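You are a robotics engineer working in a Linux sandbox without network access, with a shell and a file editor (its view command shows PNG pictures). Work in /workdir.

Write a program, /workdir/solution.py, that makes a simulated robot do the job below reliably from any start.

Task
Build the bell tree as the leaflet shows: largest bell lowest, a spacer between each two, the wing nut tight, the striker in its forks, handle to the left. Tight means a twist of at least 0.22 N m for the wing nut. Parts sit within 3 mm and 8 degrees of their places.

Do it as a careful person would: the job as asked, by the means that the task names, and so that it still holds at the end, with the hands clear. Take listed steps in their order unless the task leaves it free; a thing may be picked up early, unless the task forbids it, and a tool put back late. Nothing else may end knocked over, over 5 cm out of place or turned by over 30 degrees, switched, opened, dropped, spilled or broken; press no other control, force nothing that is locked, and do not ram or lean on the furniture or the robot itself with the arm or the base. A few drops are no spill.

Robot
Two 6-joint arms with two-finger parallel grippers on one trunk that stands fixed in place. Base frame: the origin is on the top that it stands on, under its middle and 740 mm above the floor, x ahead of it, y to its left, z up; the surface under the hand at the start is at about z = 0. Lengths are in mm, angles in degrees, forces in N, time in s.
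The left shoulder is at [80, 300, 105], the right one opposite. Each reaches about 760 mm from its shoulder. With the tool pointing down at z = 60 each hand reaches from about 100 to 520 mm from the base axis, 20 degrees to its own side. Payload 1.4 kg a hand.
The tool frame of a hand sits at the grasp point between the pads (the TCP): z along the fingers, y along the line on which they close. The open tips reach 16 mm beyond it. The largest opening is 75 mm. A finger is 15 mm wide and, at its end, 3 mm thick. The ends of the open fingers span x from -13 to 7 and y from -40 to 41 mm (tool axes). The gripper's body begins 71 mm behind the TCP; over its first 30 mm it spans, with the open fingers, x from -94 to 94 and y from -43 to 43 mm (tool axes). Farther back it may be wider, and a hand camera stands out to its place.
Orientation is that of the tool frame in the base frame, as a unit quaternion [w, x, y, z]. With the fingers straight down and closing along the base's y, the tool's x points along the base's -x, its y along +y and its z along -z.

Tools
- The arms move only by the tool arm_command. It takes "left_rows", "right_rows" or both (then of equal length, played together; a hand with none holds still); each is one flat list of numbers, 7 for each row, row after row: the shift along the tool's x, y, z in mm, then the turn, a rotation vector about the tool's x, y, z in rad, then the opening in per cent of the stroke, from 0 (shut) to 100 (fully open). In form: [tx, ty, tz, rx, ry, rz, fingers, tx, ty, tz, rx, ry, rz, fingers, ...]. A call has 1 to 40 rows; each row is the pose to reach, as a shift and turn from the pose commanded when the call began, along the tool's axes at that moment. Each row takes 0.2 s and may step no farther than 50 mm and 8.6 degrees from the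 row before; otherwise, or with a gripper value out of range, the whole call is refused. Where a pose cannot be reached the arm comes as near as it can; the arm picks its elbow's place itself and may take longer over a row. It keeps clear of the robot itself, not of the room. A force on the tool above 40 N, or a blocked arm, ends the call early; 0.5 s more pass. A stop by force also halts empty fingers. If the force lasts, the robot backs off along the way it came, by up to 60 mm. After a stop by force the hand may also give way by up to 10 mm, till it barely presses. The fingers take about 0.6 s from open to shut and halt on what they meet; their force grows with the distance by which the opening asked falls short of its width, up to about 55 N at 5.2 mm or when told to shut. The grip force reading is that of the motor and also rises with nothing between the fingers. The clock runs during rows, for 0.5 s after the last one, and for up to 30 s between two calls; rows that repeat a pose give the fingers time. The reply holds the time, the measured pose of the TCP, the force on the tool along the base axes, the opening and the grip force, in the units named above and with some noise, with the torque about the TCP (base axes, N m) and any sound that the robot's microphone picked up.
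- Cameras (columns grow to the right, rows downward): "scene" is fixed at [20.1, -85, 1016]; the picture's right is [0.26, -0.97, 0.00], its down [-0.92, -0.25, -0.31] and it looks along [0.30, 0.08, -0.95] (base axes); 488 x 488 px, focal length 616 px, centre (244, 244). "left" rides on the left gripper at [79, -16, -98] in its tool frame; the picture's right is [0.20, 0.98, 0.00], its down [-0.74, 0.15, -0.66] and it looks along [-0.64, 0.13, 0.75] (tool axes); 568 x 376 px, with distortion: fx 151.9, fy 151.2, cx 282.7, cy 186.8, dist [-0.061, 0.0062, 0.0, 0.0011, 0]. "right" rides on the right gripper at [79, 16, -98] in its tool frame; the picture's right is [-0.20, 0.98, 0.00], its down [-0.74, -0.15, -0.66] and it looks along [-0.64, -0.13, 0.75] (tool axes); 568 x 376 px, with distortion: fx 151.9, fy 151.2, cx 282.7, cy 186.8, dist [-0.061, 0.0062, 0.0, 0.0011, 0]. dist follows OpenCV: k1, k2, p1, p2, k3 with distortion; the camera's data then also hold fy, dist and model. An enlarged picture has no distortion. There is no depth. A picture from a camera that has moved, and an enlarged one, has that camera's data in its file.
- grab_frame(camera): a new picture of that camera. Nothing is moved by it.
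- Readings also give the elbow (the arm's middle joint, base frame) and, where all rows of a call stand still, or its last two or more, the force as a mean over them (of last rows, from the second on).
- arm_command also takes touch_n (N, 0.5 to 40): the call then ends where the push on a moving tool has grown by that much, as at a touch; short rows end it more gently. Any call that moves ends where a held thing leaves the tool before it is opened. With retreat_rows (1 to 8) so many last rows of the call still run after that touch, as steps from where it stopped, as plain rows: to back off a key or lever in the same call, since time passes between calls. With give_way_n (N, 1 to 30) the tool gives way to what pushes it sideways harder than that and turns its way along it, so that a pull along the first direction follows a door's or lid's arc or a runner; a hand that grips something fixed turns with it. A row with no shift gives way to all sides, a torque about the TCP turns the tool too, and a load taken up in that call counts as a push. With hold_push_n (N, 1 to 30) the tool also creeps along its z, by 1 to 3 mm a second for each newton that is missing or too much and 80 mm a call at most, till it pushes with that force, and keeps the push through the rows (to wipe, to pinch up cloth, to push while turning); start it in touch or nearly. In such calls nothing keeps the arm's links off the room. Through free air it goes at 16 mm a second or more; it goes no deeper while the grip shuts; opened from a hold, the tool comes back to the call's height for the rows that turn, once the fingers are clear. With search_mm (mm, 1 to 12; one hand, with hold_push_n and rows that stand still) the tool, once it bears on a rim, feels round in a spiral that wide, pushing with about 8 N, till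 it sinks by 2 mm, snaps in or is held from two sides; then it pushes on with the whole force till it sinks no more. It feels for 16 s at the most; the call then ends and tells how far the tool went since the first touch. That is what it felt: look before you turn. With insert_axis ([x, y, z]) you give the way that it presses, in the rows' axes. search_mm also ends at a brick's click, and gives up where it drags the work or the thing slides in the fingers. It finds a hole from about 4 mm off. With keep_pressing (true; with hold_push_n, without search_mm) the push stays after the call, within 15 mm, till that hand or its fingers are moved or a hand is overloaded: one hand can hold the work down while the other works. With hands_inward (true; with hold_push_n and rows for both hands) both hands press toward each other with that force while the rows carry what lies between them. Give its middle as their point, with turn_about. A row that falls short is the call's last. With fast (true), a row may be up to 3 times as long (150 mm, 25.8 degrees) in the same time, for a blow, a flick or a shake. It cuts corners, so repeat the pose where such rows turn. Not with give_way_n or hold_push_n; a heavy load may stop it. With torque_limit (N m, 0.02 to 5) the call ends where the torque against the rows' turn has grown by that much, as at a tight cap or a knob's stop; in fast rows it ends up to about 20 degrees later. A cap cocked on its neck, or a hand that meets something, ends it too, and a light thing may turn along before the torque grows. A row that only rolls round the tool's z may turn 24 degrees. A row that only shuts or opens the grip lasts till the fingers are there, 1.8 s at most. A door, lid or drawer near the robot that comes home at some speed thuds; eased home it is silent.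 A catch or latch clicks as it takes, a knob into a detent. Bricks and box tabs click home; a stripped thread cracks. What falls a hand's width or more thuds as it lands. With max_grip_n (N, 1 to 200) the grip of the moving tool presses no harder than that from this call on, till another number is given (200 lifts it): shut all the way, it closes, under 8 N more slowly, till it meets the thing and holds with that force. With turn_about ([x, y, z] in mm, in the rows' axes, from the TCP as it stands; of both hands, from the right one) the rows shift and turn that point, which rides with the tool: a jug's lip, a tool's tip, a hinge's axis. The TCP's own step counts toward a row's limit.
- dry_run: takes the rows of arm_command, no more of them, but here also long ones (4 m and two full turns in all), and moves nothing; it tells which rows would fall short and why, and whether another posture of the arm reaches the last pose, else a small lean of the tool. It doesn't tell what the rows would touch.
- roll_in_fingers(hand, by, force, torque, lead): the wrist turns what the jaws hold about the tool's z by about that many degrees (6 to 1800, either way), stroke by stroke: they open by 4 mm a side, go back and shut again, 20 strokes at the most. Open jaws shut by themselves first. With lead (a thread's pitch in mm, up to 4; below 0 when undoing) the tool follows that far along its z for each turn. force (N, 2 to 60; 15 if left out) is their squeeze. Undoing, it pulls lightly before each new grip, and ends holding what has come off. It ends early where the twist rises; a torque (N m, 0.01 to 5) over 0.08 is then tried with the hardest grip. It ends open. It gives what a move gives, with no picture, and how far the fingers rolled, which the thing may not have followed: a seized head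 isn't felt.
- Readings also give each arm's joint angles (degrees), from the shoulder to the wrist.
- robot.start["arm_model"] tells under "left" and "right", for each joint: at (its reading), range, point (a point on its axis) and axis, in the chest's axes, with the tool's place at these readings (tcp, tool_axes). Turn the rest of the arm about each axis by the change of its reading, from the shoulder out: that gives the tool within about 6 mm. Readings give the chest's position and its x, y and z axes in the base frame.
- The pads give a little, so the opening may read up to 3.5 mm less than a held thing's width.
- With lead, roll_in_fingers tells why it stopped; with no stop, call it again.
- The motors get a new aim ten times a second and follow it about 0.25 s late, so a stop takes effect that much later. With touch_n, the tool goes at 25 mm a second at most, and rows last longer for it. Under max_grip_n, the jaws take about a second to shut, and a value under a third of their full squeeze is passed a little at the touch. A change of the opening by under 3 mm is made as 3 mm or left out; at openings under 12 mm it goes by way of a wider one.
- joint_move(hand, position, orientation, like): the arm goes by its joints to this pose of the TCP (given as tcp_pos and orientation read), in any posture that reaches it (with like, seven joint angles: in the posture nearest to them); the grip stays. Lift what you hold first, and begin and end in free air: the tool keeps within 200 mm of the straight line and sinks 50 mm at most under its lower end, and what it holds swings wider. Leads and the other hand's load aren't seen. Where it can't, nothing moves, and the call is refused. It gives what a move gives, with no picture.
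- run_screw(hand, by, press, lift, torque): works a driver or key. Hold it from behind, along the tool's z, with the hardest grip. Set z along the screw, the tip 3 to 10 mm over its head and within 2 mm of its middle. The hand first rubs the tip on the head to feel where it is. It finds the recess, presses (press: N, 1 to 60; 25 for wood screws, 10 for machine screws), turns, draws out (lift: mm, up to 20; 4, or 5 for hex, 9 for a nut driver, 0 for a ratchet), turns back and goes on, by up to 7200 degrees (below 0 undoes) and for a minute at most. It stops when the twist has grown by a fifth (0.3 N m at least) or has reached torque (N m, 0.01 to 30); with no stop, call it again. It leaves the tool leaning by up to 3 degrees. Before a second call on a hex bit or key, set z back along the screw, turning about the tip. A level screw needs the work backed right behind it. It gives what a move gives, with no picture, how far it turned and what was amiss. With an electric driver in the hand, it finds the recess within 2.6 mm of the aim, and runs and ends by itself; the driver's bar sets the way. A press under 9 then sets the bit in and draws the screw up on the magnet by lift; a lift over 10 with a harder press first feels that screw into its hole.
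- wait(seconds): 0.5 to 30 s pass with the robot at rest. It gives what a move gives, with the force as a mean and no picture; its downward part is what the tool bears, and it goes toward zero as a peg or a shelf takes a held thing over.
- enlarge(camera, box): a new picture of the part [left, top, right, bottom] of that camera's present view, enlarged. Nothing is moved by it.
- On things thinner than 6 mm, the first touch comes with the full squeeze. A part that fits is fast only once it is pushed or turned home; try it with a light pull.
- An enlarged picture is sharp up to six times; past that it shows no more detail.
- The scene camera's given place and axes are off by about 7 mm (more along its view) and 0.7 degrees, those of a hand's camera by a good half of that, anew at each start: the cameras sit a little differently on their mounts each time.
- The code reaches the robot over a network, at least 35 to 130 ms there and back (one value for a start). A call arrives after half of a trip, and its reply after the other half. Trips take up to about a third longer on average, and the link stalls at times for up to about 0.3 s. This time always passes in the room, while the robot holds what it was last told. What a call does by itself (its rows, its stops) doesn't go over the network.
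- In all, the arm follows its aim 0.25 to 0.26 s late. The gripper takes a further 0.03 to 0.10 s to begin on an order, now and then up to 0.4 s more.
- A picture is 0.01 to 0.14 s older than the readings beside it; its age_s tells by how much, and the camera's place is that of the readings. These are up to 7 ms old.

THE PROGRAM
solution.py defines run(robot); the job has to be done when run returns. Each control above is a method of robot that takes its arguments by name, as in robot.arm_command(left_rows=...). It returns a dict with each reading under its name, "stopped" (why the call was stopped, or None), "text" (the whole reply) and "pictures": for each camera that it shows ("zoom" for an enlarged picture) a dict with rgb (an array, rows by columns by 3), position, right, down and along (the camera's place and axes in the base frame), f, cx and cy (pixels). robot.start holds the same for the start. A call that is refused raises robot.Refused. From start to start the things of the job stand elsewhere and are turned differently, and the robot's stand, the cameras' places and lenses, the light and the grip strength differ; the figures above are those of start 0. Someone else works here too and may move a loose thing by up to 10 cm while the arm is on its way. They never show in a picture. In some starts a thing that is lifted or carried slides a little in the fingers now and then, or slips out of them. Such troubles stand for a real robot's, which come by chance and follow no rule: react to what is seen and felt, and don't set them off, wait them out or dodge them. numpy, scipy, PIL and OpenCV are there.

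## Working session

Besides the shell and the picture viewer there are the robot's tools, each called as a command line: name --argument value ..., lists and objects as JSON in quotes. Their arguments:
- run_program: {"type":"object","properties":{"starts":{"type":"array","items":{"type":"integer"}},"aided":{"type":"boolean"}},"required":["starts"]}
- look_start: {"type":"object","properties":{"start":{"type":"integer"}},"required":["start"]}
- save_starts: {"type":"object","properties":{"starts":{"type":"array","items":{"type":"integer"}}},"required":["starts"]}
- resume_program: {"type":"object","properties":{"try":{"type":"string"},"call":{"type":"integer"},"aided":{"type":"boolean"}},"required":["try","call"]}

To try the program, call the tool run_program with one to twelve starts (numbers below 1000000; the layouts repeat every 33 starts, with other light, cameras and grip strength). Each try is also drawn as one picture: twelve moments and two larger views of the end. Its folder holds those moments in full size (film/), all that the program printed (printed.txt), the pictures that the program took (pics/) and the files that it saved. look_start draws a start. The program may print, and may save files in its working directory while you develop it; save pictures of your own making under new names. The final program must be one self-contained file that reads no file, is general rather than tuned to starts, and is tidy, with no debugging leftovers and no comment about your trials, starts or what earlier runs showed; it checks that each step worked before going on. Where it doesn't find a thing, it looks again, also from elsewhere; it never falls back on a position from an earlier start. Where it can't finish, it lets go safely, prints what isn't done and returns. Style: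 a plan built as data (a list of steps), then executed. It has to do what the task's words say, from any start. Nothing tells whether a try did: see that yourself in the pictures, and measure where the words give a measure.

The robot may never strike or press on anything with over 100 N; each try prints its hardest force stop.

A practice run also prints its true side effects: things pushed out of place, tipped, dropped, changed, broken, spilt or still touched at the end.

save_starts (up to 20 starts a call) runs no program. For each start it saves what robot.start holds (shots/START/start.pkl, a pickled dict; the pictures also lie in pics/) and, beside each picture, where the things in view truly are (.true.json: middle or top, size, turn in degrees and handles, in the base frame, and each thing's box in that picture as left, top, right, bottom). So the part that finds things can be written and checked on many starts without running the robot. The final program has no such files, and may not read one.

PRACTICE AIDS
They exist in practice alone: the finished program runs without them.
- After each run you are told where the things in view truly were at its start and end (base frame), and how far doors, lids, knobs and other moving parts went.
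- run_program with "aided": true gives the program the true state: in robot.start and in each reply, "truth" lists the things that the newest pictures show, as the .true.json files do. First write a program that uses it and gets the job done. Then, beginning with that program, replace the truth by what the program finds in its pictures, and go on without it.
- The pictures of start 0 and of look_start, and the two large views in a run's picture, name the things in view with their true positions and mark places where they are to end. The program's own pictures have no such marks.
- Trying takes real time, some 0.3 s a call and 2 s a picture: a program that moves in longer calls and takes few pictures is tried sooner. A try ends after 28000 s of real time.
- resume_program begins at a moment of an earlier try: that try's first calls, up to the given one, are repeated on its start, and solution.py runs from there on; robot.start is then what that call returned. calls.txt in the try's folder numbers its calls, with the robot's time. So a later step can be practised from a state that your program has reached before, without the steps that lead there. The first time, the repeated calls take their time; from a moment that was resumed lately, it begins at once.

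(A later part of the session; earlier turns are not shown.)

```bash
cd /workdir && cat src/k_job.py
```

```text
# ---------------------------------------------------------------- handling the parts

FEELS = [(0, 0), (-1.2, 0), (1.5, 0), (-0.5, 1.6), (-0.5, -1.6), (-3, 0), (3, 0)]
ROD_END = block((-15, 15), (-15, 15), (-45, 25)) + ROD_TIP
FORKS = block((-95, 80), (FORK_Y - 12, FORK_Y + 12), (PLATE[2], FORK_TOP))
TIGHT = 0.3  # N m beyond the twist of the running nut
NUT_HOLDS = {22.5: 15.0, 90.0: 41.0, 157.5: 15.0}  # the widths across flats of the hub and across the wings
NUT_SLACK = (0.5, 0.5, 3, 2, 2, 15)


def nut_places(height):
    return [Pose(ROD + Z * height, rot_z(yaw)) for yaw in range(0, 180, 20)]


def seat_at(stand, arm):
    """Where the seat of the part that an arm holds is, in the stand's axes from the foot of the rod."""
    return stand.inverse()(arm.load().pose(arm.part.seat * Z)) - ROD


def next_hold(yaw, high):
    """The highest heading at which the hand can take the nut, and its turn from the wings' direction."""
    return max((high + 4 - (high + 4 - yaw - turned) % 180, turned) for turned in NUT_HOLDS)


class Job:
    def __init__(self, robot):
        self.bench = Bench(robot)
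        self.planner = Planner(self.bench)
        self.last_seen = None
        self.unchecked = None
        self.nut = None
        self.running_twists = [0.1]

    def holder(self):
        return next((arm for arm in self.bench.arms if arm.part), None)

    def loose(self, kind, width):
        return [part for part in self.bench.parts if (part.kind, part.width) == (kind, width)]

    def move(self, arm, goal, **options):
        if not arm.go(goal, **options):
            raise Trouble(f'the {arm.hand} hand was stopped')
        if arm.part and not arm.holds():
            raise Trouble(f'the {arm.part} slipped')

    def release(self, arm, opening):
        part = arm.load()
        arm.part = None
        arm.grip(opening)
        arm.friction.doubt(0.5)
        return part

    def fetch(self, kind, width):
        """Get a part into a hand so that it can go to its place; gives the arm and the way."""
        for _ in range(12):
            arm = self.holder()
            if arm is None:
                self.pick(kind, width)
                continue
            way = self.planner.way(arm, arm.part, arm.held, arm.grasp.opening)[1]
            if way is not None:
                return arm, way
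            self.put_down(arm)
        raise Trouble(f'no hand gets a good hold of the {kind}')

    def pick(self, kind, width):
        """Take a part of some kind, or do what has to be done before that."""
        if not self.loose(kind, width):
            self.bench.survey(self.last_seen, lambda: self.loose(kind, width))
        parts, known = self.loose(kind, width), {}
        if not parts:
            raise Trouble(f'the {kind} is not found')
        ways = [(part, *self.planner.direct(part, known)) for part in parts]
        choice = best_of((merit, (part, grasp)) for part, merit, grasp in ways)[1]
        detours = ((part, self.planner.detour(part, known)[0]) for part in parts)
        choice = choice or next((pair for pair in detours if pair[1]), None)
        if choice:
            self.take(*choice)
        else:
            self.sweep(parts[0])

    def confirm(self, arm, part):
        """Look at a loose part from near by; tells whether it is about where it was thought to be."""
        seen = self.bench.inspect(arm, [part], 16)
        if seen is None:
            self.bench.parts.remove(part)
            self.last_seen = part.pose.p
            return False
        before, part.pose = part.pose, seen.pose
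        return size(seen.pose(part.middle) - before(part.middle)) < 14 and size(turn_of(seen.pose.R @ before.R.T)) < 12

    def take(self, part, grasp):
        bench, arm = self.bench, grasp.arm
        bench.park(bench.other(arm))
        arm.asked_opening = grasp.opening
        bench.travel(arm, grasp.pose(part).shifted(HOVER * Z), within=3)
        if not self.confirm(arm, part):
            return
        self.planner.failures.append(grasp.pose(part))
        for height in (HOVER / 2, 6):
            self.move(arm, grasp.pose(part).shifted(height * Z), within=2.5)
            fit = refit(bench.look(arm, part.world(), 1.4), part, resting_slack(part), grasp.point)
            if fit.support < 0.5:
                raise Trouble(f'the {part} is no longer where it was')
            part.pose = fit.pose
        self.move(arm, grasp.pose(part), within=1.0, free=False)
        arm.grasp, before = grasp, arm.pose
        if pose_gap(before, grasp.pose(part)) > 5:
            raise Trouble(f'the {arm.hand} hand does not get to the {part}')
        arm.grip(0)
        if not arm.holds():
            raise Trouble(f'the fingers missed the {part}')
        held = before.inverse() @ part.pose
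        arm.part, arm.held = part, held.shifted(-held(grasp.point)[1] * Y)
        bench.parts.remove(part)
        arm.friction.doubt(0.5)
        self.move(arm, arm.pose.shifted(HOVER * Z))
        bench.sight_held(arm)
        self.planner.failures.pop()

    def bear_down(self, arm, pose):
        """Lower the hand to a pose, and a little below, till it bears on something."""
        for depth in (6, 12, 18, 24):
            self.move(arm, pose.shifted(-depth * Z), pace=8, free=False)
            if arm.pose(TIP)[2] - pose(TIP)[2] + depth > 4:
                break

    def put_down(self, arm):
        bench, part = self.bench, arm.part
        way = self.planner.table_way(arm, part, arm.held, arm.grasp.opening, {})
        way = way or next(self.planner.table_ways(arm, part, arm.held, arm.grasp.opening), None)
        if way is None:
            raise Trouble(f'there is no place to set the {part} down')
        tool, lying = way
        bench.travel(arm, tool.shifted(HOVER * Z))
        self.move(arm, tool.shifted(12 * Z), within=2)
        self.bear_down(arm, tool)
        arm.relax()
        part = self.release(arm, arm.grasp.opening)
        part.pose = part.resting(part.pose(part.middle), lying.pose.R).pose
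        bench.parts.append(part)
        self.move(arm, tool.shifted(HOVER * Z))
        self.confirm(arm, part)

    def sweep(self, part):
        """Draw a round part that lies too far off for a grasp nearer, with the inside of a finger."""
        bench, before = self.bench, part.pose.p
        way = self.planner.sweep_way(part) if part.kind in ('bell', 'spacer') else None
        if way is None:
            raise Trouble(f'no hand can get at the {part}')
        arm, tool, shift = way
        bench.park(bench.other(arm))
        arm.asked_opening = WIDE
        bench.travel(arm, tool.shifted(25 * Z), within=3)
        if self.confirm(arm, part):
            tool = tool.shifted(part.pose.p - before)
            self.move(arm, tool.shifted(2 * Z), within=2, free=False)
            self.move(arm, tool.shifted(shift - 3 * Z), pace=6, free=False)
            part.pose = part.pose.shifted(0.85 * shift)
            self.move(arm, tool.shifted(0.85 * shift + 25 * Z))
            self.confirm(arm, part)

    def find_again(self, arm):
        """Look for the stand from farther off."""
        used = []
        for _ in range(4):
            self.bench.view_from(arm, self.bench.stand.pose(STAND_MARKS), used)
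            if self.bench.sight_stand(arm):
                return
        raise Trouble('the stand is not found')

    def approach(self, arm, hover, points):
        """Bring the hand to a pose that depends on the stand's, and give the stand's pose as seen from there."""
        bench = self.bench
        bench.park(bench.other(arm))
        bench.travel(arm, hover(bench.stand.pose), within=3)
        if arm.part:
            bench.sight_held(arm)
        seen = bench.sight_near(arm, points)
        if seen is None:
            self.find_again(arm)
            raise Trouble('the stand was not where it had been')
        return seen

    def feel_tip(self, arm, stand, heading, aside):
        """Line the held part up by sight with a point beside the rod's axis, and press it lightly down.

        Gives the stand's pose as last seen, and the height that the part has come to.
        """
        aside = rot_z(heading) @ [*aside, 0]
        for _ in range(4):
            self.move(arm, on_rod(stand.shifted(aside), arm.part, arm.held, heading, ROD_TOP + 4), within=0.8)
            stand = self.bench.sight_near(arm, ROD_END) or stand
            if size(seat_at(stand.shifted(aside), arm)[:2]) < 0.9 + size(aside) / 4:
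                break
        self.move(arm, on_rod(stand.shifted(aside), arm.part, arm.held, heading, ROD_TOP - 10), pace=4, free=False)
        return stand, seat_at(stand, arm)[2]

    def enter(self, arm, heading):
        """Set the held part on the rod's tip; gives the stand's pose as seen from there."""
        part, sunk = arm.part, ROD_TOP - 5.5
        stand = self.approach(arm, lambda stand: on_rod(stand, part, arm.held, heading, ROD_TOP + part.seat + 22), ROD_END)
        if part.kind == 'nut':
            stand, tip = self.feel_tip(arm, stand, heading, (0, 5))
            sunk = tip - 2.2
        for aside in FEELS:
            stand, height = self.feel_tip(arm, stand, heading, aside)
            if height < sunk:
                return stand
        raise Trouble(f'the {part} does not go on the rod')

    def wobble(self, arm, stand, heading):
        """Rock the held part once round the rod under a light push, so that an edge that has caught comes free."""
        height, forward = seat_at(stand, arm)[2] - 6, rot_z(heading) @ X
        centred, poses = on_rod(stand, arm.part, arm.held, heading, height), []
        for angle in range(0, 400, 30):
            out = 3 * rot_z(heading + angle) @ X
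            poses.append(centred.turned(turn(np.cross(Z, out + forward)), stand(ROD + Z * height)).shifted(out - forward))
        arm.follow([q for q in map(arm.solve, poses) if joint_room(q) > 0], free=False)

    def lead_down(self, arm, stand, heading, end):
        """Lead the held part down the rod by stretches, to a height."""
        catches = 0
        while catches < 4:
            height = max(seat_at(stand, arm)[2] - 24, end)
            self.move(arm, on_rod(stand, arm.part, arm.held, heading, height), pace=12, free=False)
            if seat_at(stand, arm)[2] > height + 7:
                catches += 1
                self.wobble(arm, stand, heading)
            elif height == end:
                return
        if seat_at(stand, arm)[2] > min(end + 20, THREAD_FOOT - 6):
            raise Trouble(f'the {arm.part} sticks on the rod')
        arm.relax()

    def back_off(self, arm):
        self.move(arm, arm.pose @ Pose(-HOVER * Z))

    def stack(self, kind, width):
        stand = self.bench.stand
        if self.unchecked is None:
            arm, (heading, drop) = self.fetch(kind, width)
            self.lead_down(arm, self.enter(arm, heading), heading, stand.level() + drop)
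            self.unchecked = arm, self.release(arm, arm.grasp.opening - 3)
            self.back_off(arm)
        part = self.check(lambda part: [stand.place_for(part)], (0.5, 0.5, 2, 1, 1, 0.01))
        stand.stack.append(part)

    def check(self, places, slack, across=None):
        """Make sure that the part that was last let go at the stand is at one of some places in the stand's frame.

        A long part is looked at across its direction.
        """
        bench, (arm, part), used = self.bench, self.unchecked, []
        for attempt in range(3):
            if attempt or across is not None:
                bench.view_from(arm, bench.stand.pose(places(part)[0](part.points[::7])), used, across)
            pose = bench.sight_fitted(arm, part, places(part), slack)
            if pose:
                part.pose, self.unchecked = pose, None
                bench.fitted.append(part)
                return part
        self.unchecked, self.last_seen = None, bench.stand.pose.p
        raise Trouble(f'the {part} is not in its place')

    def start_nut(self):
        if self.unchecked is None:
            arm, (first, last) = self.fetch('nut', 0)
            stand = self.enter(arm, first)
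            poses = [on_rod(stand, arm.part, arm.held, heading, NUT_START - 4) for heading in np.arange(first, last - 1, -5)]
            arm.follow([arm.solve(pose) for pose in poses], free=False)
            arm.relax()
            self.unchecked = arm, self.release(arm, WIDE)
            self.back_off(arm)
        self.nut = self.check(lambda nut: nut_places(NUT_START), NUT_SLACK)

    def swing(self, arm, centre, lean, end, step, **options):
        """Turn the hand about the rod till it has some heading."""
        start = end + wrap(heading_of(arm.pose) - end)
        headings = np.linspace(start, end, int(abs(end - start) // step) + 2)[1:]
        path = [arm.solve(pinch(centre, 5, heading, lean)) for heading in headings]
        if min(map(joint_room, path)) < 0:
            raise Trouble('the hand cannot turn that far')
        return arm.follow(path, **options)

    def follow_nut(self, arm, trust=0):
        """Set the nut's pose right by a look. The turn that it should have is kept if the look is within trust of it."""
        bench, nut = self.bench, self.nut
        expected = bench.stand.pose.inverse() @ nut.pose
        near = [Pose(ROD + Z * expected.p[2], rot_z(expected.yaw + turned)) for turned in (0, 10, -10)]
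        for places in (near, nut_places(expected.p[2]), nut_places(NUT_START) + nut_places(THREAD_FOOT + 1)):
            pose = bench.sight_fitted(arm, nut, places, NUT_SLACK, 0.6)
            if pose:
                yaw = nut.pose.yaw if abs(wrap(pose.yaw - nut.pose.yaw, 180)) < trust else pose.yaw
                nut.pose = Pose(pose.p, rot_z(yaw))
                return
        raise Trouble('the nut is not seen on the rod')

    def tighten_nut(self):
        bench, nut, way = self.bench, self.nut, self.planner.turning_way(self.nut)
        if way is None:
            raise Trouble('no hand has room to turn the nut')
        arm, lean, low, high = way
        arm.asked_opening, seated = WIDE, False
        self.approach(arm, lambda stand: pinch(stand(ROD_TIP), 5, high - 10, lean) @ Pose(-HOVER * Z), ROD_END)
        self.follow_nut(arm)
        self.move(arm, pinch(nut.pose(8 * Z), 5, high - 10, lean))
        for stroke in range(60):
            self.swing(arm, nut.pose(8 * Z), lean, next_hold(nut.pose.yaw, high)[0], 7)
            self.follow_nut(arm, 18 * bool(stroke))
            (start, turned), centre = next_hold(nut.pose.yaw, high), nut.pose(8 * Z)
            self.swing(arm, centre, lean, start, 7)
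            arm.settle(pinch(centre, 5, start, lean), 1.8, 2)
            if abs(arm.grip(0) - NUT_HOLDS[turned]) > 2.5:
                raise Trouble('the fingers missed the nut')
            step = 3 if nut.pose.p[2] > THREAD_FOOT + 1.5 else 2
            seated = seated or not self.swing(arm, centre, lean, low, step, free=False, torque_limit=0.2)
            self.running_twists += [] if seated else [arm.twist()]
            tight = seated and self.pull_tight(arm, centre, lean, low) and abs(arm.opening - NUT_HOLDS[turned]) < 2.5
            heading = heading_of(arm.pose)
            nut.pose = Pose(nut.pose.p + Z * PITCH * wrap(heading - start) / 360, rot_z(heading - turned))
            arm.relax()
            arm.grip(WIDE)
            if tight:
                self.back_off(arm)
                return
        raise Trouble('the nut does not come tight')

    def pull_tight(self, arm, centre, lean, low):
        """Turn on by small steps, down to some heading at most; tells whether the twist has come."""
        twists = [0.0]
        for heading in np.arange(low + wrap(heading_of(arm.pose) - low) - 3, low - 2, -3):
            arm.follow([arm.solve(pinch(centre, 5, heading, lean))], hold=2, free=False)
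            twists.append(arm.twist() - np.median(self.running_twists))
            if min(twists[-2:]) > TIGHT - 0.04 and twists[-1] > TIGHT or twists[-1] > 1.5 * TIGHT:
                return True
        return False

    def lay_striker(self):
        bench = self.bench
        if self.unchecked is None:
            arm, roll = self.fetch('striker', 0)
            stand = self.approach(arm, lambda stand: in_forks(stand, arm.held, roll, HOVER), FORKS)
            self.move(arm, in_forks(stand, arm.held, roll, 16), within=1.5)
            bench.sight_held(arm)
            stand = bench.sight_near(arm, FORKS) or stand
            self.move(arm, in_forks(stand, arm.held, roll, 1.0), within=1.0, free=False)
            self.unchecked = arm, self.release(arm, arm.grasp.opening - 9)
            self.move(arm, arm.pose.shifted(stand.R @ rot_x(roll) @ Z * HOVER), pace=10)
        places = [Pose(STRIKER_PLACE + dx * X, rot_x(roll)) for dx in (0, 8, -8) for roll in (30, 0)]
        striker = self.check(lambda part: places, (5, 1, 0.7, 15, 0.5, 1), bench.stand.pose.R[:, 0])
        if abs(bench.stand.pose.inverse()(striker.pose.p)[0] - STRIKER_PLACE[0]) > 2.0:
            bench.fitted.remove(striker)
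            bench.parts.append(striker)
            raise Trouble('the striker lies too far to one side')

    def clear_hands(self):
        for arm in self.bench.arms:
            self.bench.park(arm)

    def let_go(self):
        """Set down what a hand still holds."""
        if self.holder():
            self.put_down(self.holder())

    def recover(self):
        """After a step has failed: note a lost part, and lead the hands into the clear."""
        for arm in self.bench.arms:
            arm.rest()
            if self.bench.stand is None:
                continue
            at_rod = size((arm.pose(TIP) - self.bench.stand.pose(ROD))[:2]) < 30
            if arm.part and not arm.holds():
                part = self.release(arm, arm.grasp.opening)
                self.last_seen = part.pose.p * [1, 1, 0]
                self.unchecked = (arm, part) if size((part.pose.p - self.bench.stand.pose.p)[:2]) < 90 else None
            if arm.part:
                rise = (ROD_TOP + 22 if at_rod else HOVER) - arm.load().world()[:, 2].min()
                arm.go(arm.pose.shifted(max(rise, 0) * Z), pace=15, free=False)
                continue
            arm.grip(max(arm.asked_opening, min(arm.opening + 15, STROKE)))
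            if at_rod and arm.pose.p[2] < ROD_TOP + 45:
                arm.go(arm.pose @ Pose(-HOVER * Z))
            elif arm.pose.p[2] < 60:
                arm.go(arm.pose.shifted(HOVER * Z))
```

```bash
cd /workdir && cat src/a_geom.py src/b_kin.py src/c_shapes.py src/z_run.py dev/watch.py
```

```text
import collections
import contextlib
import copy
import itertools

import cv2
import numpy as np
from scipy.optimize import least_squares
from scipy.sparse.csgraph import dijkstra
from scipy.spatial.transform import Rotation

# Lengths are in mm and angles in degrees.

# ---------------------------------------------------------------- geometry

X, Y, Z = np.eye(3)
DOWN = np.diag([-1.0, 1.0, -1.0])


def cos(angle):
    return np.cos(np.radians(angle))


def sin(angle):
    return np.sin(np.radians(angle))


def rot_x(a):
    return np.array([[1, 0, 0], [0, cos(a), -sin(a)], [0, sin(a), cos(a)]])


def rot_y(a):
    return np.array([[cos(a), 0, sin(a)], [0, 1, 0], [-sin(a), 0, cos(a)]])


def rot_z(a):
    return np.array([[cos(a), -sin(a), 0], [sin(a), cos(a), 0], [0, 0, 1]])


def turn(vector):
    """The rotation matrix of a rotation vector."""
    return cv2.Rodrigues(np.radians(np.asarray(vector, float)))[0]


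def turn_of(matrix):
    """The rotation vector of a rotation matrix."""
    return np.degrees(Rotation.from_matrix(matrix).as_rotvec())


def size(vector):
    return float(np.linalg.norm(vector))


def unit(vector):
    return vector / (np.linalg.norm(vector, axis=-1, keepdims=True) + 1e-12)


def angle_between(a, b):
    return float(np.degrees(np.arctan2(size(np.cross(a, b)), np.dot(a, b))))


def swing(a, b):
    """The least rotation that takes the direction a to the direction b."""
    return turn(unit(np.cross(a, b)) * angle_between(a, b))


def bearing(vector):
    return float(np.degrees(np.arctan2(vector[1], vector[0])))


def wrap(angle, period=360.0):
    return (angle + period / 2) % period - period / 2


def aim(heading, lean):
    """The tool's axes with the fingers leaning from straight down towards a heading."""
    return rot_z(heading) @ rot_y(-lean) @ DOWN


class Pose:
    """A rigid placement: pose @ pose chains two, pose(points) carries points."""

    def __init__(self, p=(0, 0, 0), R=None):
        self.p = np.array(p, float)
        self.R = np.eye(3) if R is None else np.array(R, float)

    def __call__(self, points):
        return np.asarray(points, float) @ self.R.T + self.p

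    def __matmul__(self, other):
        return Pose(self(other.p), self.R @ other.R)

    def inverse(self):
        return Pose(-self.R.T @ self.p, self.R.T)

    def shifted(self, by):
        return Pose(self.p + by, self.R)

    def turned(self, R, about):
        return Pose(R @ (self.p - about) + about, R @ self.R)

    def towards(self, other, share):
        return Pose(self.p + (other.p - self.p) * share, turn(turn_of(other.R @ self.R.T) * share) @ self.R)

    @property
    def yaw(self):
        return bearing(self.R[:, 0])

    @property
    def tilt(self):
        return angle_between(self.R[:, 2], Z)


# ---------------------------------------------------------------- the arms' kinematics

SIDE = {'left': 1.0, 'right': -1.0}
JOINT_LOW = np.array([-148.0, -88.0, 28.0, -88.0, 2.0, -118.0])
JOINT_HIGH = np.array([173.0, 118.0, 175.0, 88.0, 178.0, 118.0])
UPPER_ARM, FOREARM, WRIST_DROP = 264.0, np.array([245.0, 0.0, 60.0]), 74.0
WRIST_IN_TOOL = np.array([-44.0, 0.0, -166.3])
TIP = np.array([0.0, 0.0, 16.0])


def arm_base(hand):
    return np.array([60.0, 300.0 * SIDE[hand], 105.0])


def arm_chain(hand, q):
    """The shoulder, the elbow, the wrist's first joint and the wrist's middle, and the tool's pose."""
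    s = SIDE[hand]
    R = rot_z(-s * q[0])
    points = [arm_base(hand) + R @ (20 * X)]
    for angle, link in ((q[1], UPPER_ARM * Z), (q[2] - 90, FOREARM), (q[3] - 90, -WRIST_DROP * Z)):
        R = R @ rot_y(angle)
        points.append(points[-1] + R @ link)
    R = R @ rot_x(s * (q[4] - 90)) @ rot_z(s * q[5]) @ DOWN
    return points, Pose(points[-1] - R @ WRIST_IN_TOOL, R)


def tool_pose(hand, q):
    return arm_chain(hand, q)[1]


def joints_for(hand, pose):
    """The joint angles that give a tool pose, or None where it lies too far off."""
    s = SIDE[hand]
    wrist = pose(WRIST_IN_TOOL) - arm_base(hand)
    heading = bearing(wrist)
    M = rot_z(-heading) @ pose.R @ DOWN
    pitch, roll = bearing([M[2, 2], M[0, 2]]), bearing([M[1, 1], M[1, 0]])
    sideways = -np.degrees(np.arcsin(np.clip(M[1, 2], -1, 1)))
    reach = np.array([size(wrist[:2]) - 20 + WRIST_DROP * sin(pitch), wrist[2] + WRIST_DROP * cos(pitch)])
    bend = (UPPER_ARM ** 2 + size(reach) ** 2 - size(FOREARM) ** 2) / (2 * UPPER_ARM * size(reach))
    if abs(bend) > 1:
        return None
    shoulder = 90 - bearing(reach) - np.degrees(np.arccos(bend))
    forearm = bearing(FOREARM[::2]) - bearing(reach - UPPER_ARM * np.array([sin(shoulder), cos(shoulder)]))
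    return np.array([-s * heading, shoulder, forearm - shoulder + 90, pitch - forearm + 90, 90 + s * sideways, s * roll])


def joint_room(q):
    """How far the joints are from their nearest end."""
    return -99.0 if q is None else float(min((q - JOINT_LOW).min(), (JOINT_HIGH - q).min()))


# ---------------------------------------------------------------- the parts' shapes

class Piece:
    """A convex piece of a part, with the kind of edge that its outline makes in a picture.

    A piece hides the outlines of the other pieces of its layer and of the layers below.
    A flat piece shows only from the side that it faces.
    """

    def __init__(self, points, edge, layer=0, weight=1.0, facing=None):
        self.points = np.asarray(points, float)
        self.edge, self.layer, self.weight, self.facing = edge, layer, weight, facing


def lathe(profile, count=48, centre=(0, 0, 0)):
    """Points on the rings (radius, height) of a round body."""
    a = np.arange(count) * 360.0 / count
    return np.vstack([np.c_[r * cos(a), r * sin(a), np.full(count, z)] for r, z in profile]) + centre


def block(xs, ys, zs):
    return np.array(list(itertools.product(xs, ys, zs)), float)


def chamfered(radius, low, high, by):
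    return [(radius - by, low), (radius, low + by), (radius, high - by), (radius - by, high)]


def mouth(radius, height, edge, facing=Z):
    return Piece(lathe([(radius, height)]), edge, layer=1, facing=facing)


BELL_WIDTHS = (96, 88, 80, 72, 64, 56)
BOSS_HEIGHT, BOSS_RADIUS, BELL_BORE_LENGTH, BORE_RADIUS = 9.0, 10.0, 11.0, 4.5
SPACER_HEIGHT, SPACER_RADIUS = 10.0, 9.5
HUB_HEIGHT, HUB_RADIUS = 10.9, 8.5
PLATE, PLATE_FOOT, FLANGE_TOP = np.array([85.3, 68.5, 17.0]), 3.2, 21.0
ROD = np.array([0.0, 13.5, 0.0])
ROD_TOP, THREAD_FOOT, SLEEVE_TOP, PITCH = 178.0, 166.0, 50.0, 1.25
FORK_X, FORK_Y, FORK_FLOOR, FORK_TOP = 35.0, -52.5, 29.0, 39.0


def bell_height(width):
    return 11.0 + width / 4


def bell_shape(width):
    """A bell, with the origin at the middle of its rim."""
    top, t = bell_height(width), np.linspace(0, 85, 18)
    dome = np.c_[width / 2 * cos(t) ** 0.57, (top - BOSS_HEIGHT) * sin(t) ** 1.25]
    return [Piece(lathe(dome, 72), 'gold'),
            Piece(lathe(chamfered(BOSS_RADIUS, top - BOSS_HEIGHT - 1, top, 0.8)), 'gold'),
            mouth(BORE_RADIUS, top, 'dark')]


def spacer_shape():
    return [Piece(lathe(chamfered(SPACER_RADIUS, 0, SPACER_HEIGHT, 0.7)), 'red')]


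def nut_shape():
    """The wing nut, with the origin under the middle of its hub and the wings along x."""
    wing = np.array([(7, 0.9), (14.2, 4.2), (21, 13.3), (21, 20), (20, 21), (14.2, 21), (7, 10.8)])
    wings = [np.array([(side * x, y, z) for x, z in wing for y in (-1.85, 1.85)]) for side in (1, -1)]
    hub = lathe(chamfered(HUB_RADIUS, 0, HUB_HEIGHT, 0.6))
    return [Piece(points, 'any') for points in (hub, *wings)] + [mouth(4.4, HUB_HEIGHT, 'any'), mouth(4.2, 0, 'any', -Z)]


def striker_shape():
    """The striker, with the origin at the middle of its axis, x towards its head and a flat side down."""
    def bar(profile, count):
        return lathe(profile, count)[:, [2, 0, 1]]
    return [Piece(bar(chamfered(8.4, -87.5, -40, 1.5), 6), 'any'),
            Piece(bar(chamfered(8.25, 75.8, 87.5, 1.3), 6), 'gold'),
            Piece(bar([(2.55, -41), (2.55, 76)], 16), 'gold')]


def plate_points():
    ball = unit(np.vstack([lathe([(1, z) for z in (-1, -0.4, 0, 0.4, 1)], 16), Z, -Z]))
    corners = block((-1, 1), (-1, 1), (-1, 1))
    middle = Z * (PLATE[2] + PLATE_FOOT) / 2
    return np.vstack([middle + corner * (PLATE - middle - 3) + 3 * ball[(ball * corner > -0.01).all(1)] for corner in corners])


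def fork_pieces():
    pieces = []
    for x in (-FORK_X, FORK_X):
        xs = (x - 4, x + 4)
        pieces.append(block(xs, (FORK_Y - 9, FORK_Y + 9), (PLATE[2], FORK_FLOOR)))
        for s in (-1, 1):
            pieces.append(np.vstack([block(xs, (FORK_Y + 4 * s, FORK_Y + 9 * s), (FORK_FLOOR - 1, FORK_TOP - 3.5)),
                                     block(xs, (FORK_Y + 6.5 * s, FORK_Y + 9 * s), (FORK_TOP,))]))
    return [Piece(points, 'bright', layer=1, weight=0.5) for points in pieces]


def rod_piece(low):
    return Piece(lathe([(4, low), (4, ROD_TOP - 1.3), (2.7, ROD_TOP)], 48, ROD), 'any', layer=20)


def stand_shape(covered=SLEEVE_TOP):
    return [Piece(plate_points(), 'grey'), *fork_pieces(),
            Piece(lathe([(18, FLANGE_TOP)], 72, ROD), 'bright', layer=1),
            Piece(lathe([(9, FLANGE_TOP), (9, SLEEVE_TOP)], 48, ROD), 'any', layer=2, weight=0.5),
            rod_piece(covered)]


# ---------------------------------------------------------------- the gripper's shape

def finger_section(opening, side, z, thickness=None):
    """The corners of a cut through a finger, in the tool's frame."""
    back, face = 16.0 - z, opening / 2 + 0.2
    return block((5.0, -6.1 - 0.89 * back), (side * face, side * (face + (thickness or 2.75 + 0.18 * back))), (z,))


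def finger_tips(opening):
    pieces = []
    for side in (1, -1):
        cuts = [finger_section(opening, side, z) for z in (16, -3, -1, -30)]
        pieces += [Piece(np.vstack(cuts[:2]), 'dark'), Piece(np.vstack(cuts[2:]), None)]
    return pieces


def gripper_bodies(opening):
    """Convex bodies that together cover the gripper as its own camera sees it."""
    bodies = [block((-92, 8), (-64, 64), (-69, -105)), lathe([(34, -100), (34, -200)], 16, (-44, 0, 0))]
    for side in (1, -1):
        knee = finger_section(opening, side, -7)
        bodies.append(np.vstack([finger_section(opening, side, 16), knee]))
        bodies.append(np.vstack([knee, finger_section(opening, side, -55, 28), finger_section(opening, side, -72, 27)]))
    return bodies


# ---------------------------------------------------------------- the plan

Step = collections.namedtuple('Step', 'words action arguments', defaults=[()])
ATTEMPTS = 6


def make_plan(job):
    bench = job.bench
    plan = [Step('raise the hands', bench.raise_hands),
            Step('find the stand', bench.find_stand),
            Step('learn where the hands truly are', bench.calibrate_arms),
            Step('find the parts', bench.find_parts)]
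    for width in BELL_WIDTHS:
        plan.append(Step(f'put the {width} mm bell on the rod', job.stack, ('bell', width)))
        if width != BELL_WIDTHS[-1]:
            plan.append(Step(f'put a spacer on the {width} mm bell', job.stack, ('spacer', 0)))
    return plan + [Step('start the wing nut on the thread', job.start_nut),
                   Step('turn the wing nut tight', job.tighten_nut),
                   Step('lay the striker in its forks', job.lay_striker),
                   Step('take the hands away', job.clear_hands)]


def carry_out(job, step, troubles):
    """Try a step till it has worked; gives None, or what stood in its way the last time."""
    for _ in range(ATTEMPTS):
        try:
            step.action(*step.arguments)
            return None
        except troubles as trouble:
            reason = str(trouble)
        with contextlib.suppress(*troubles):
            job.recover()
    return reason


def run(robot):
    job, troubles = Job(robot), (Trouble, robot.Refused)
    plan = make_plan(job)
    for number, step in enumerate(plan):
        reason = carry_out(job, step, troubles)
        if reason:
            for action in (job.let_go, job.clear_hands):
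                carry_out(job, Step('', action), troubles)
            print(f'Stopped: {reason}. Not done: ' + '; '.join(left.words for left in plan[number:]) + '.')
            return
    print('The bell tree is built.')
for n in ('fit_stand','inspect','sight_held'): watch(Bench,n,args=False)
for n in ('calibrate','find_stand','scan'): watch(Bench,n,True)
watch(Bench,'sight_near',args=False)
watch(Arm,'find_fingertips'); watch(None,'guess_leaflet',args=False); watch(None,'guess_stand')
for n in ('take','put_down','sweep','enter','find_again','recover','pull_tight'): watch(Job,n,True)
for n in ('confirm','follow_nut'): watch(Job,n)
watch(Bench,'sight_fitted',args=False); watch(Planner,'turning_way',args=False)
Grasp.__str__=lambda g:'%s lean %d turned %d at %s'%(g.arm.hand,g.lean,g.turned,g.point)
_survey=Bench.survey
def survey(s,*a,**k):
    r=_survey(s,*a,**k); log('SURVEY',len(r),'missing',s.missing(),'stand',s.stand.pose)
    for i,v in enumerate(r): cv2.imwrite('d%04d_over%d.jpg'%(P.n,i),draw(v,[],Pose()))
    return r
Bench.survey=survey
def pv(v): return dict(rgb=v.rgb.astype(np.uint8),p=v.pose.p,R=v.pose.R,f=v.f,c=v.centre,hidden=v.hidden)
def pp(p): return (p.kind,p.width,p.pose.p,p.pose.R)
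_recognise=recognise
def recognise(view,guesses,reach):
    r=_recognise(view,guesses,reach)
    pickle.dump(dict(view=pv(view),guesses=[pp(g) for g in guesses],reach=reach,out=r and pp(r)),open('rec%04d.pkl'%P.n,'wb')); return r
_refit=refit
def refit(view,part,slack,anchor):
    f=_refit(view,part,slack,anchor)
    if sys._getframe(1).f_code.co_name=='<genexpr>': return f
    log('refit',part.kind,'moved',f.pose(anchor)-part.pose(anchor),'turn',turn_of(f.pose.R@part.pose.R.T),'%.2f/%d'%(f.support,f.count))
    pickle.dump(dict(view=pv(view),part=pp(part),slack=slack,anchor=anchor),open('refit%04d.pkl'%P.n,'wb')); return f
_near=Bench.sight_near
def near(s,arm,points):
    r=_near(s,arm,points)
    if r and arm.part: log(' seat',rot_z(r.yaw-heading_of(arm.pose))@seat_at(r,arm))
    return r
Bench.sight_near=near
_fit_near=fit_near
NEAR=[None]
def fit_near(views,stand):
    f=_fit_near(views,stand); NEAR[0]=dict(views=[pv(v) for v in views],stand=(stand.pose.p,stand.pose.R),stack=[(p.kind,p.width) for p in stand.stack],out=(f.pose.p,f.pose.R),name='near%04d.pkl'%P.n)
    pickle.dump(NEAR[0],open(NEAR[0]['name'],'wb')); return f
_fit_far=fit_far
def fit_far(view,stand,guesses,doubt):
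    f=_fit_far(view,stand,guesses,doubt)
    pickle.dump(dict(view=pv(view),stack=[(p.kind,p.width) for p in stand.stack],guesses=[(g.p,g.R) for g in guesses],doubt=doubt,out=(f.pose.p,f.pose.R),support=f.support),open('far%04d.pkl'%P.n,'wb')); return f
_adjust=adjust
def adjust(sightings):
    r=_adjust(sightings); log('adjust',len(sightings),'misfit %.1f'%r[2],r[1]); return r
_move=Job.move
def move(s,arm,goal,**k):
    _move(s,arm,goal,**k); log('move z%.0f'%goal(TIP)[2],'off',rot_z(-heading_of(goal))@(arm.pose(TIP)-goal(TIP)),'%.1f deg'%size(turn_of(arm.pose.R@goal.R.T)),'op',arm.opening,*(['seat',s.bench.stand.pose.inverse()(arm.load().pose(arm.part.seat*Z))-ROD] if arm.part and not k.get('free',1) else []),'F',np.array(arm.reply[arm.hand+'_ft_force']))
Job.move=move
_swing=Job.swing
def jswing(s,arm,centre,lean,end,step,**k):
    r=_swing(s,arm,centre,lean,end,step,**k)
    log('swing to %.0f at %.0f'%(end,heading_of(arm.pose)),r,'Mz',arm.twist(),'op',arm.opening,'F',np.array(arm.reply[arm.hand+'_ft_force']),'nut',s.nut.pose); return r
Job.swing=jswing
_twist=Arm.twist
def twist(s):
    if sys._getframe(1).f_code.co_name!='jswing': log('twist',_twist(s),'h %.1f'%heading_of(s.pose),'op',s.opening)
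    return _twist(s)
Arm.twist=twist
_feel=Job.feel_tip
def feel_tip(s,arm,stand,heading,aside):
    n=P.n; r=_feel(s,arm,stand,heading,aside)
    log('FEEL',arm.part.kind,arm,'h%.0f lean %d'%(heading,arm.grasp.lean),aside,'->',rot_z(r[0].yaw-heading)@seat_at(r[0],arm),'calls',P.n-n); return r
Job.feel_tip=feel_tip
watch(Job,'wobble',args=False)
class Pk(pickle.Pickler):
    def persistent_id(s,o):
        if o is P: return 'P'
        if isinstance(o,type) and globals().get(o.__name__) is o: return o.__name__
class Un(pickle.Unpickler):
    def persistent_load(s,i): return globals()[i]
_carry=carry_out
def carry_out(job,step,troubles):
    if SKIP:
        if step.words!=SKIP[0]: return None
        SKIP.clear()
    log('STEP',step.words)
    with open('snap%04d.pkl'%P.n,'wb') as f: Pk(f).dump((step.words,P.n,job))
    r=_carry(job,step,troubles)
    if r: log('GAVE UP',r)
    return r
SKIP=[]
_Job=Job
def new_job(robot):
    if 'scene' in robot.start.get('pictures',{}): return _Job(robot)
    path=open('/workdir/dev/resume.txt').read().strip()
    words,P.n,job=Un(open(path,'rb')).load(); SKIP.append(words)
    k=int(path.split('start')[1].split('/')[0])%33
    robot.start=pickle.load(open(f'/workdir/shots/{k}/start.pkl','rb'))
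    fresh=_Job(robot)
    for old,new in ((job,fresh),(job.bench,fresh.bench),(job.planner,fresh.planner),*zip(job.bench.arms,fresh.bench.arms)):
        for key,v in vars(new).items(): vars(old).setdefault(key,v)
    return job
```

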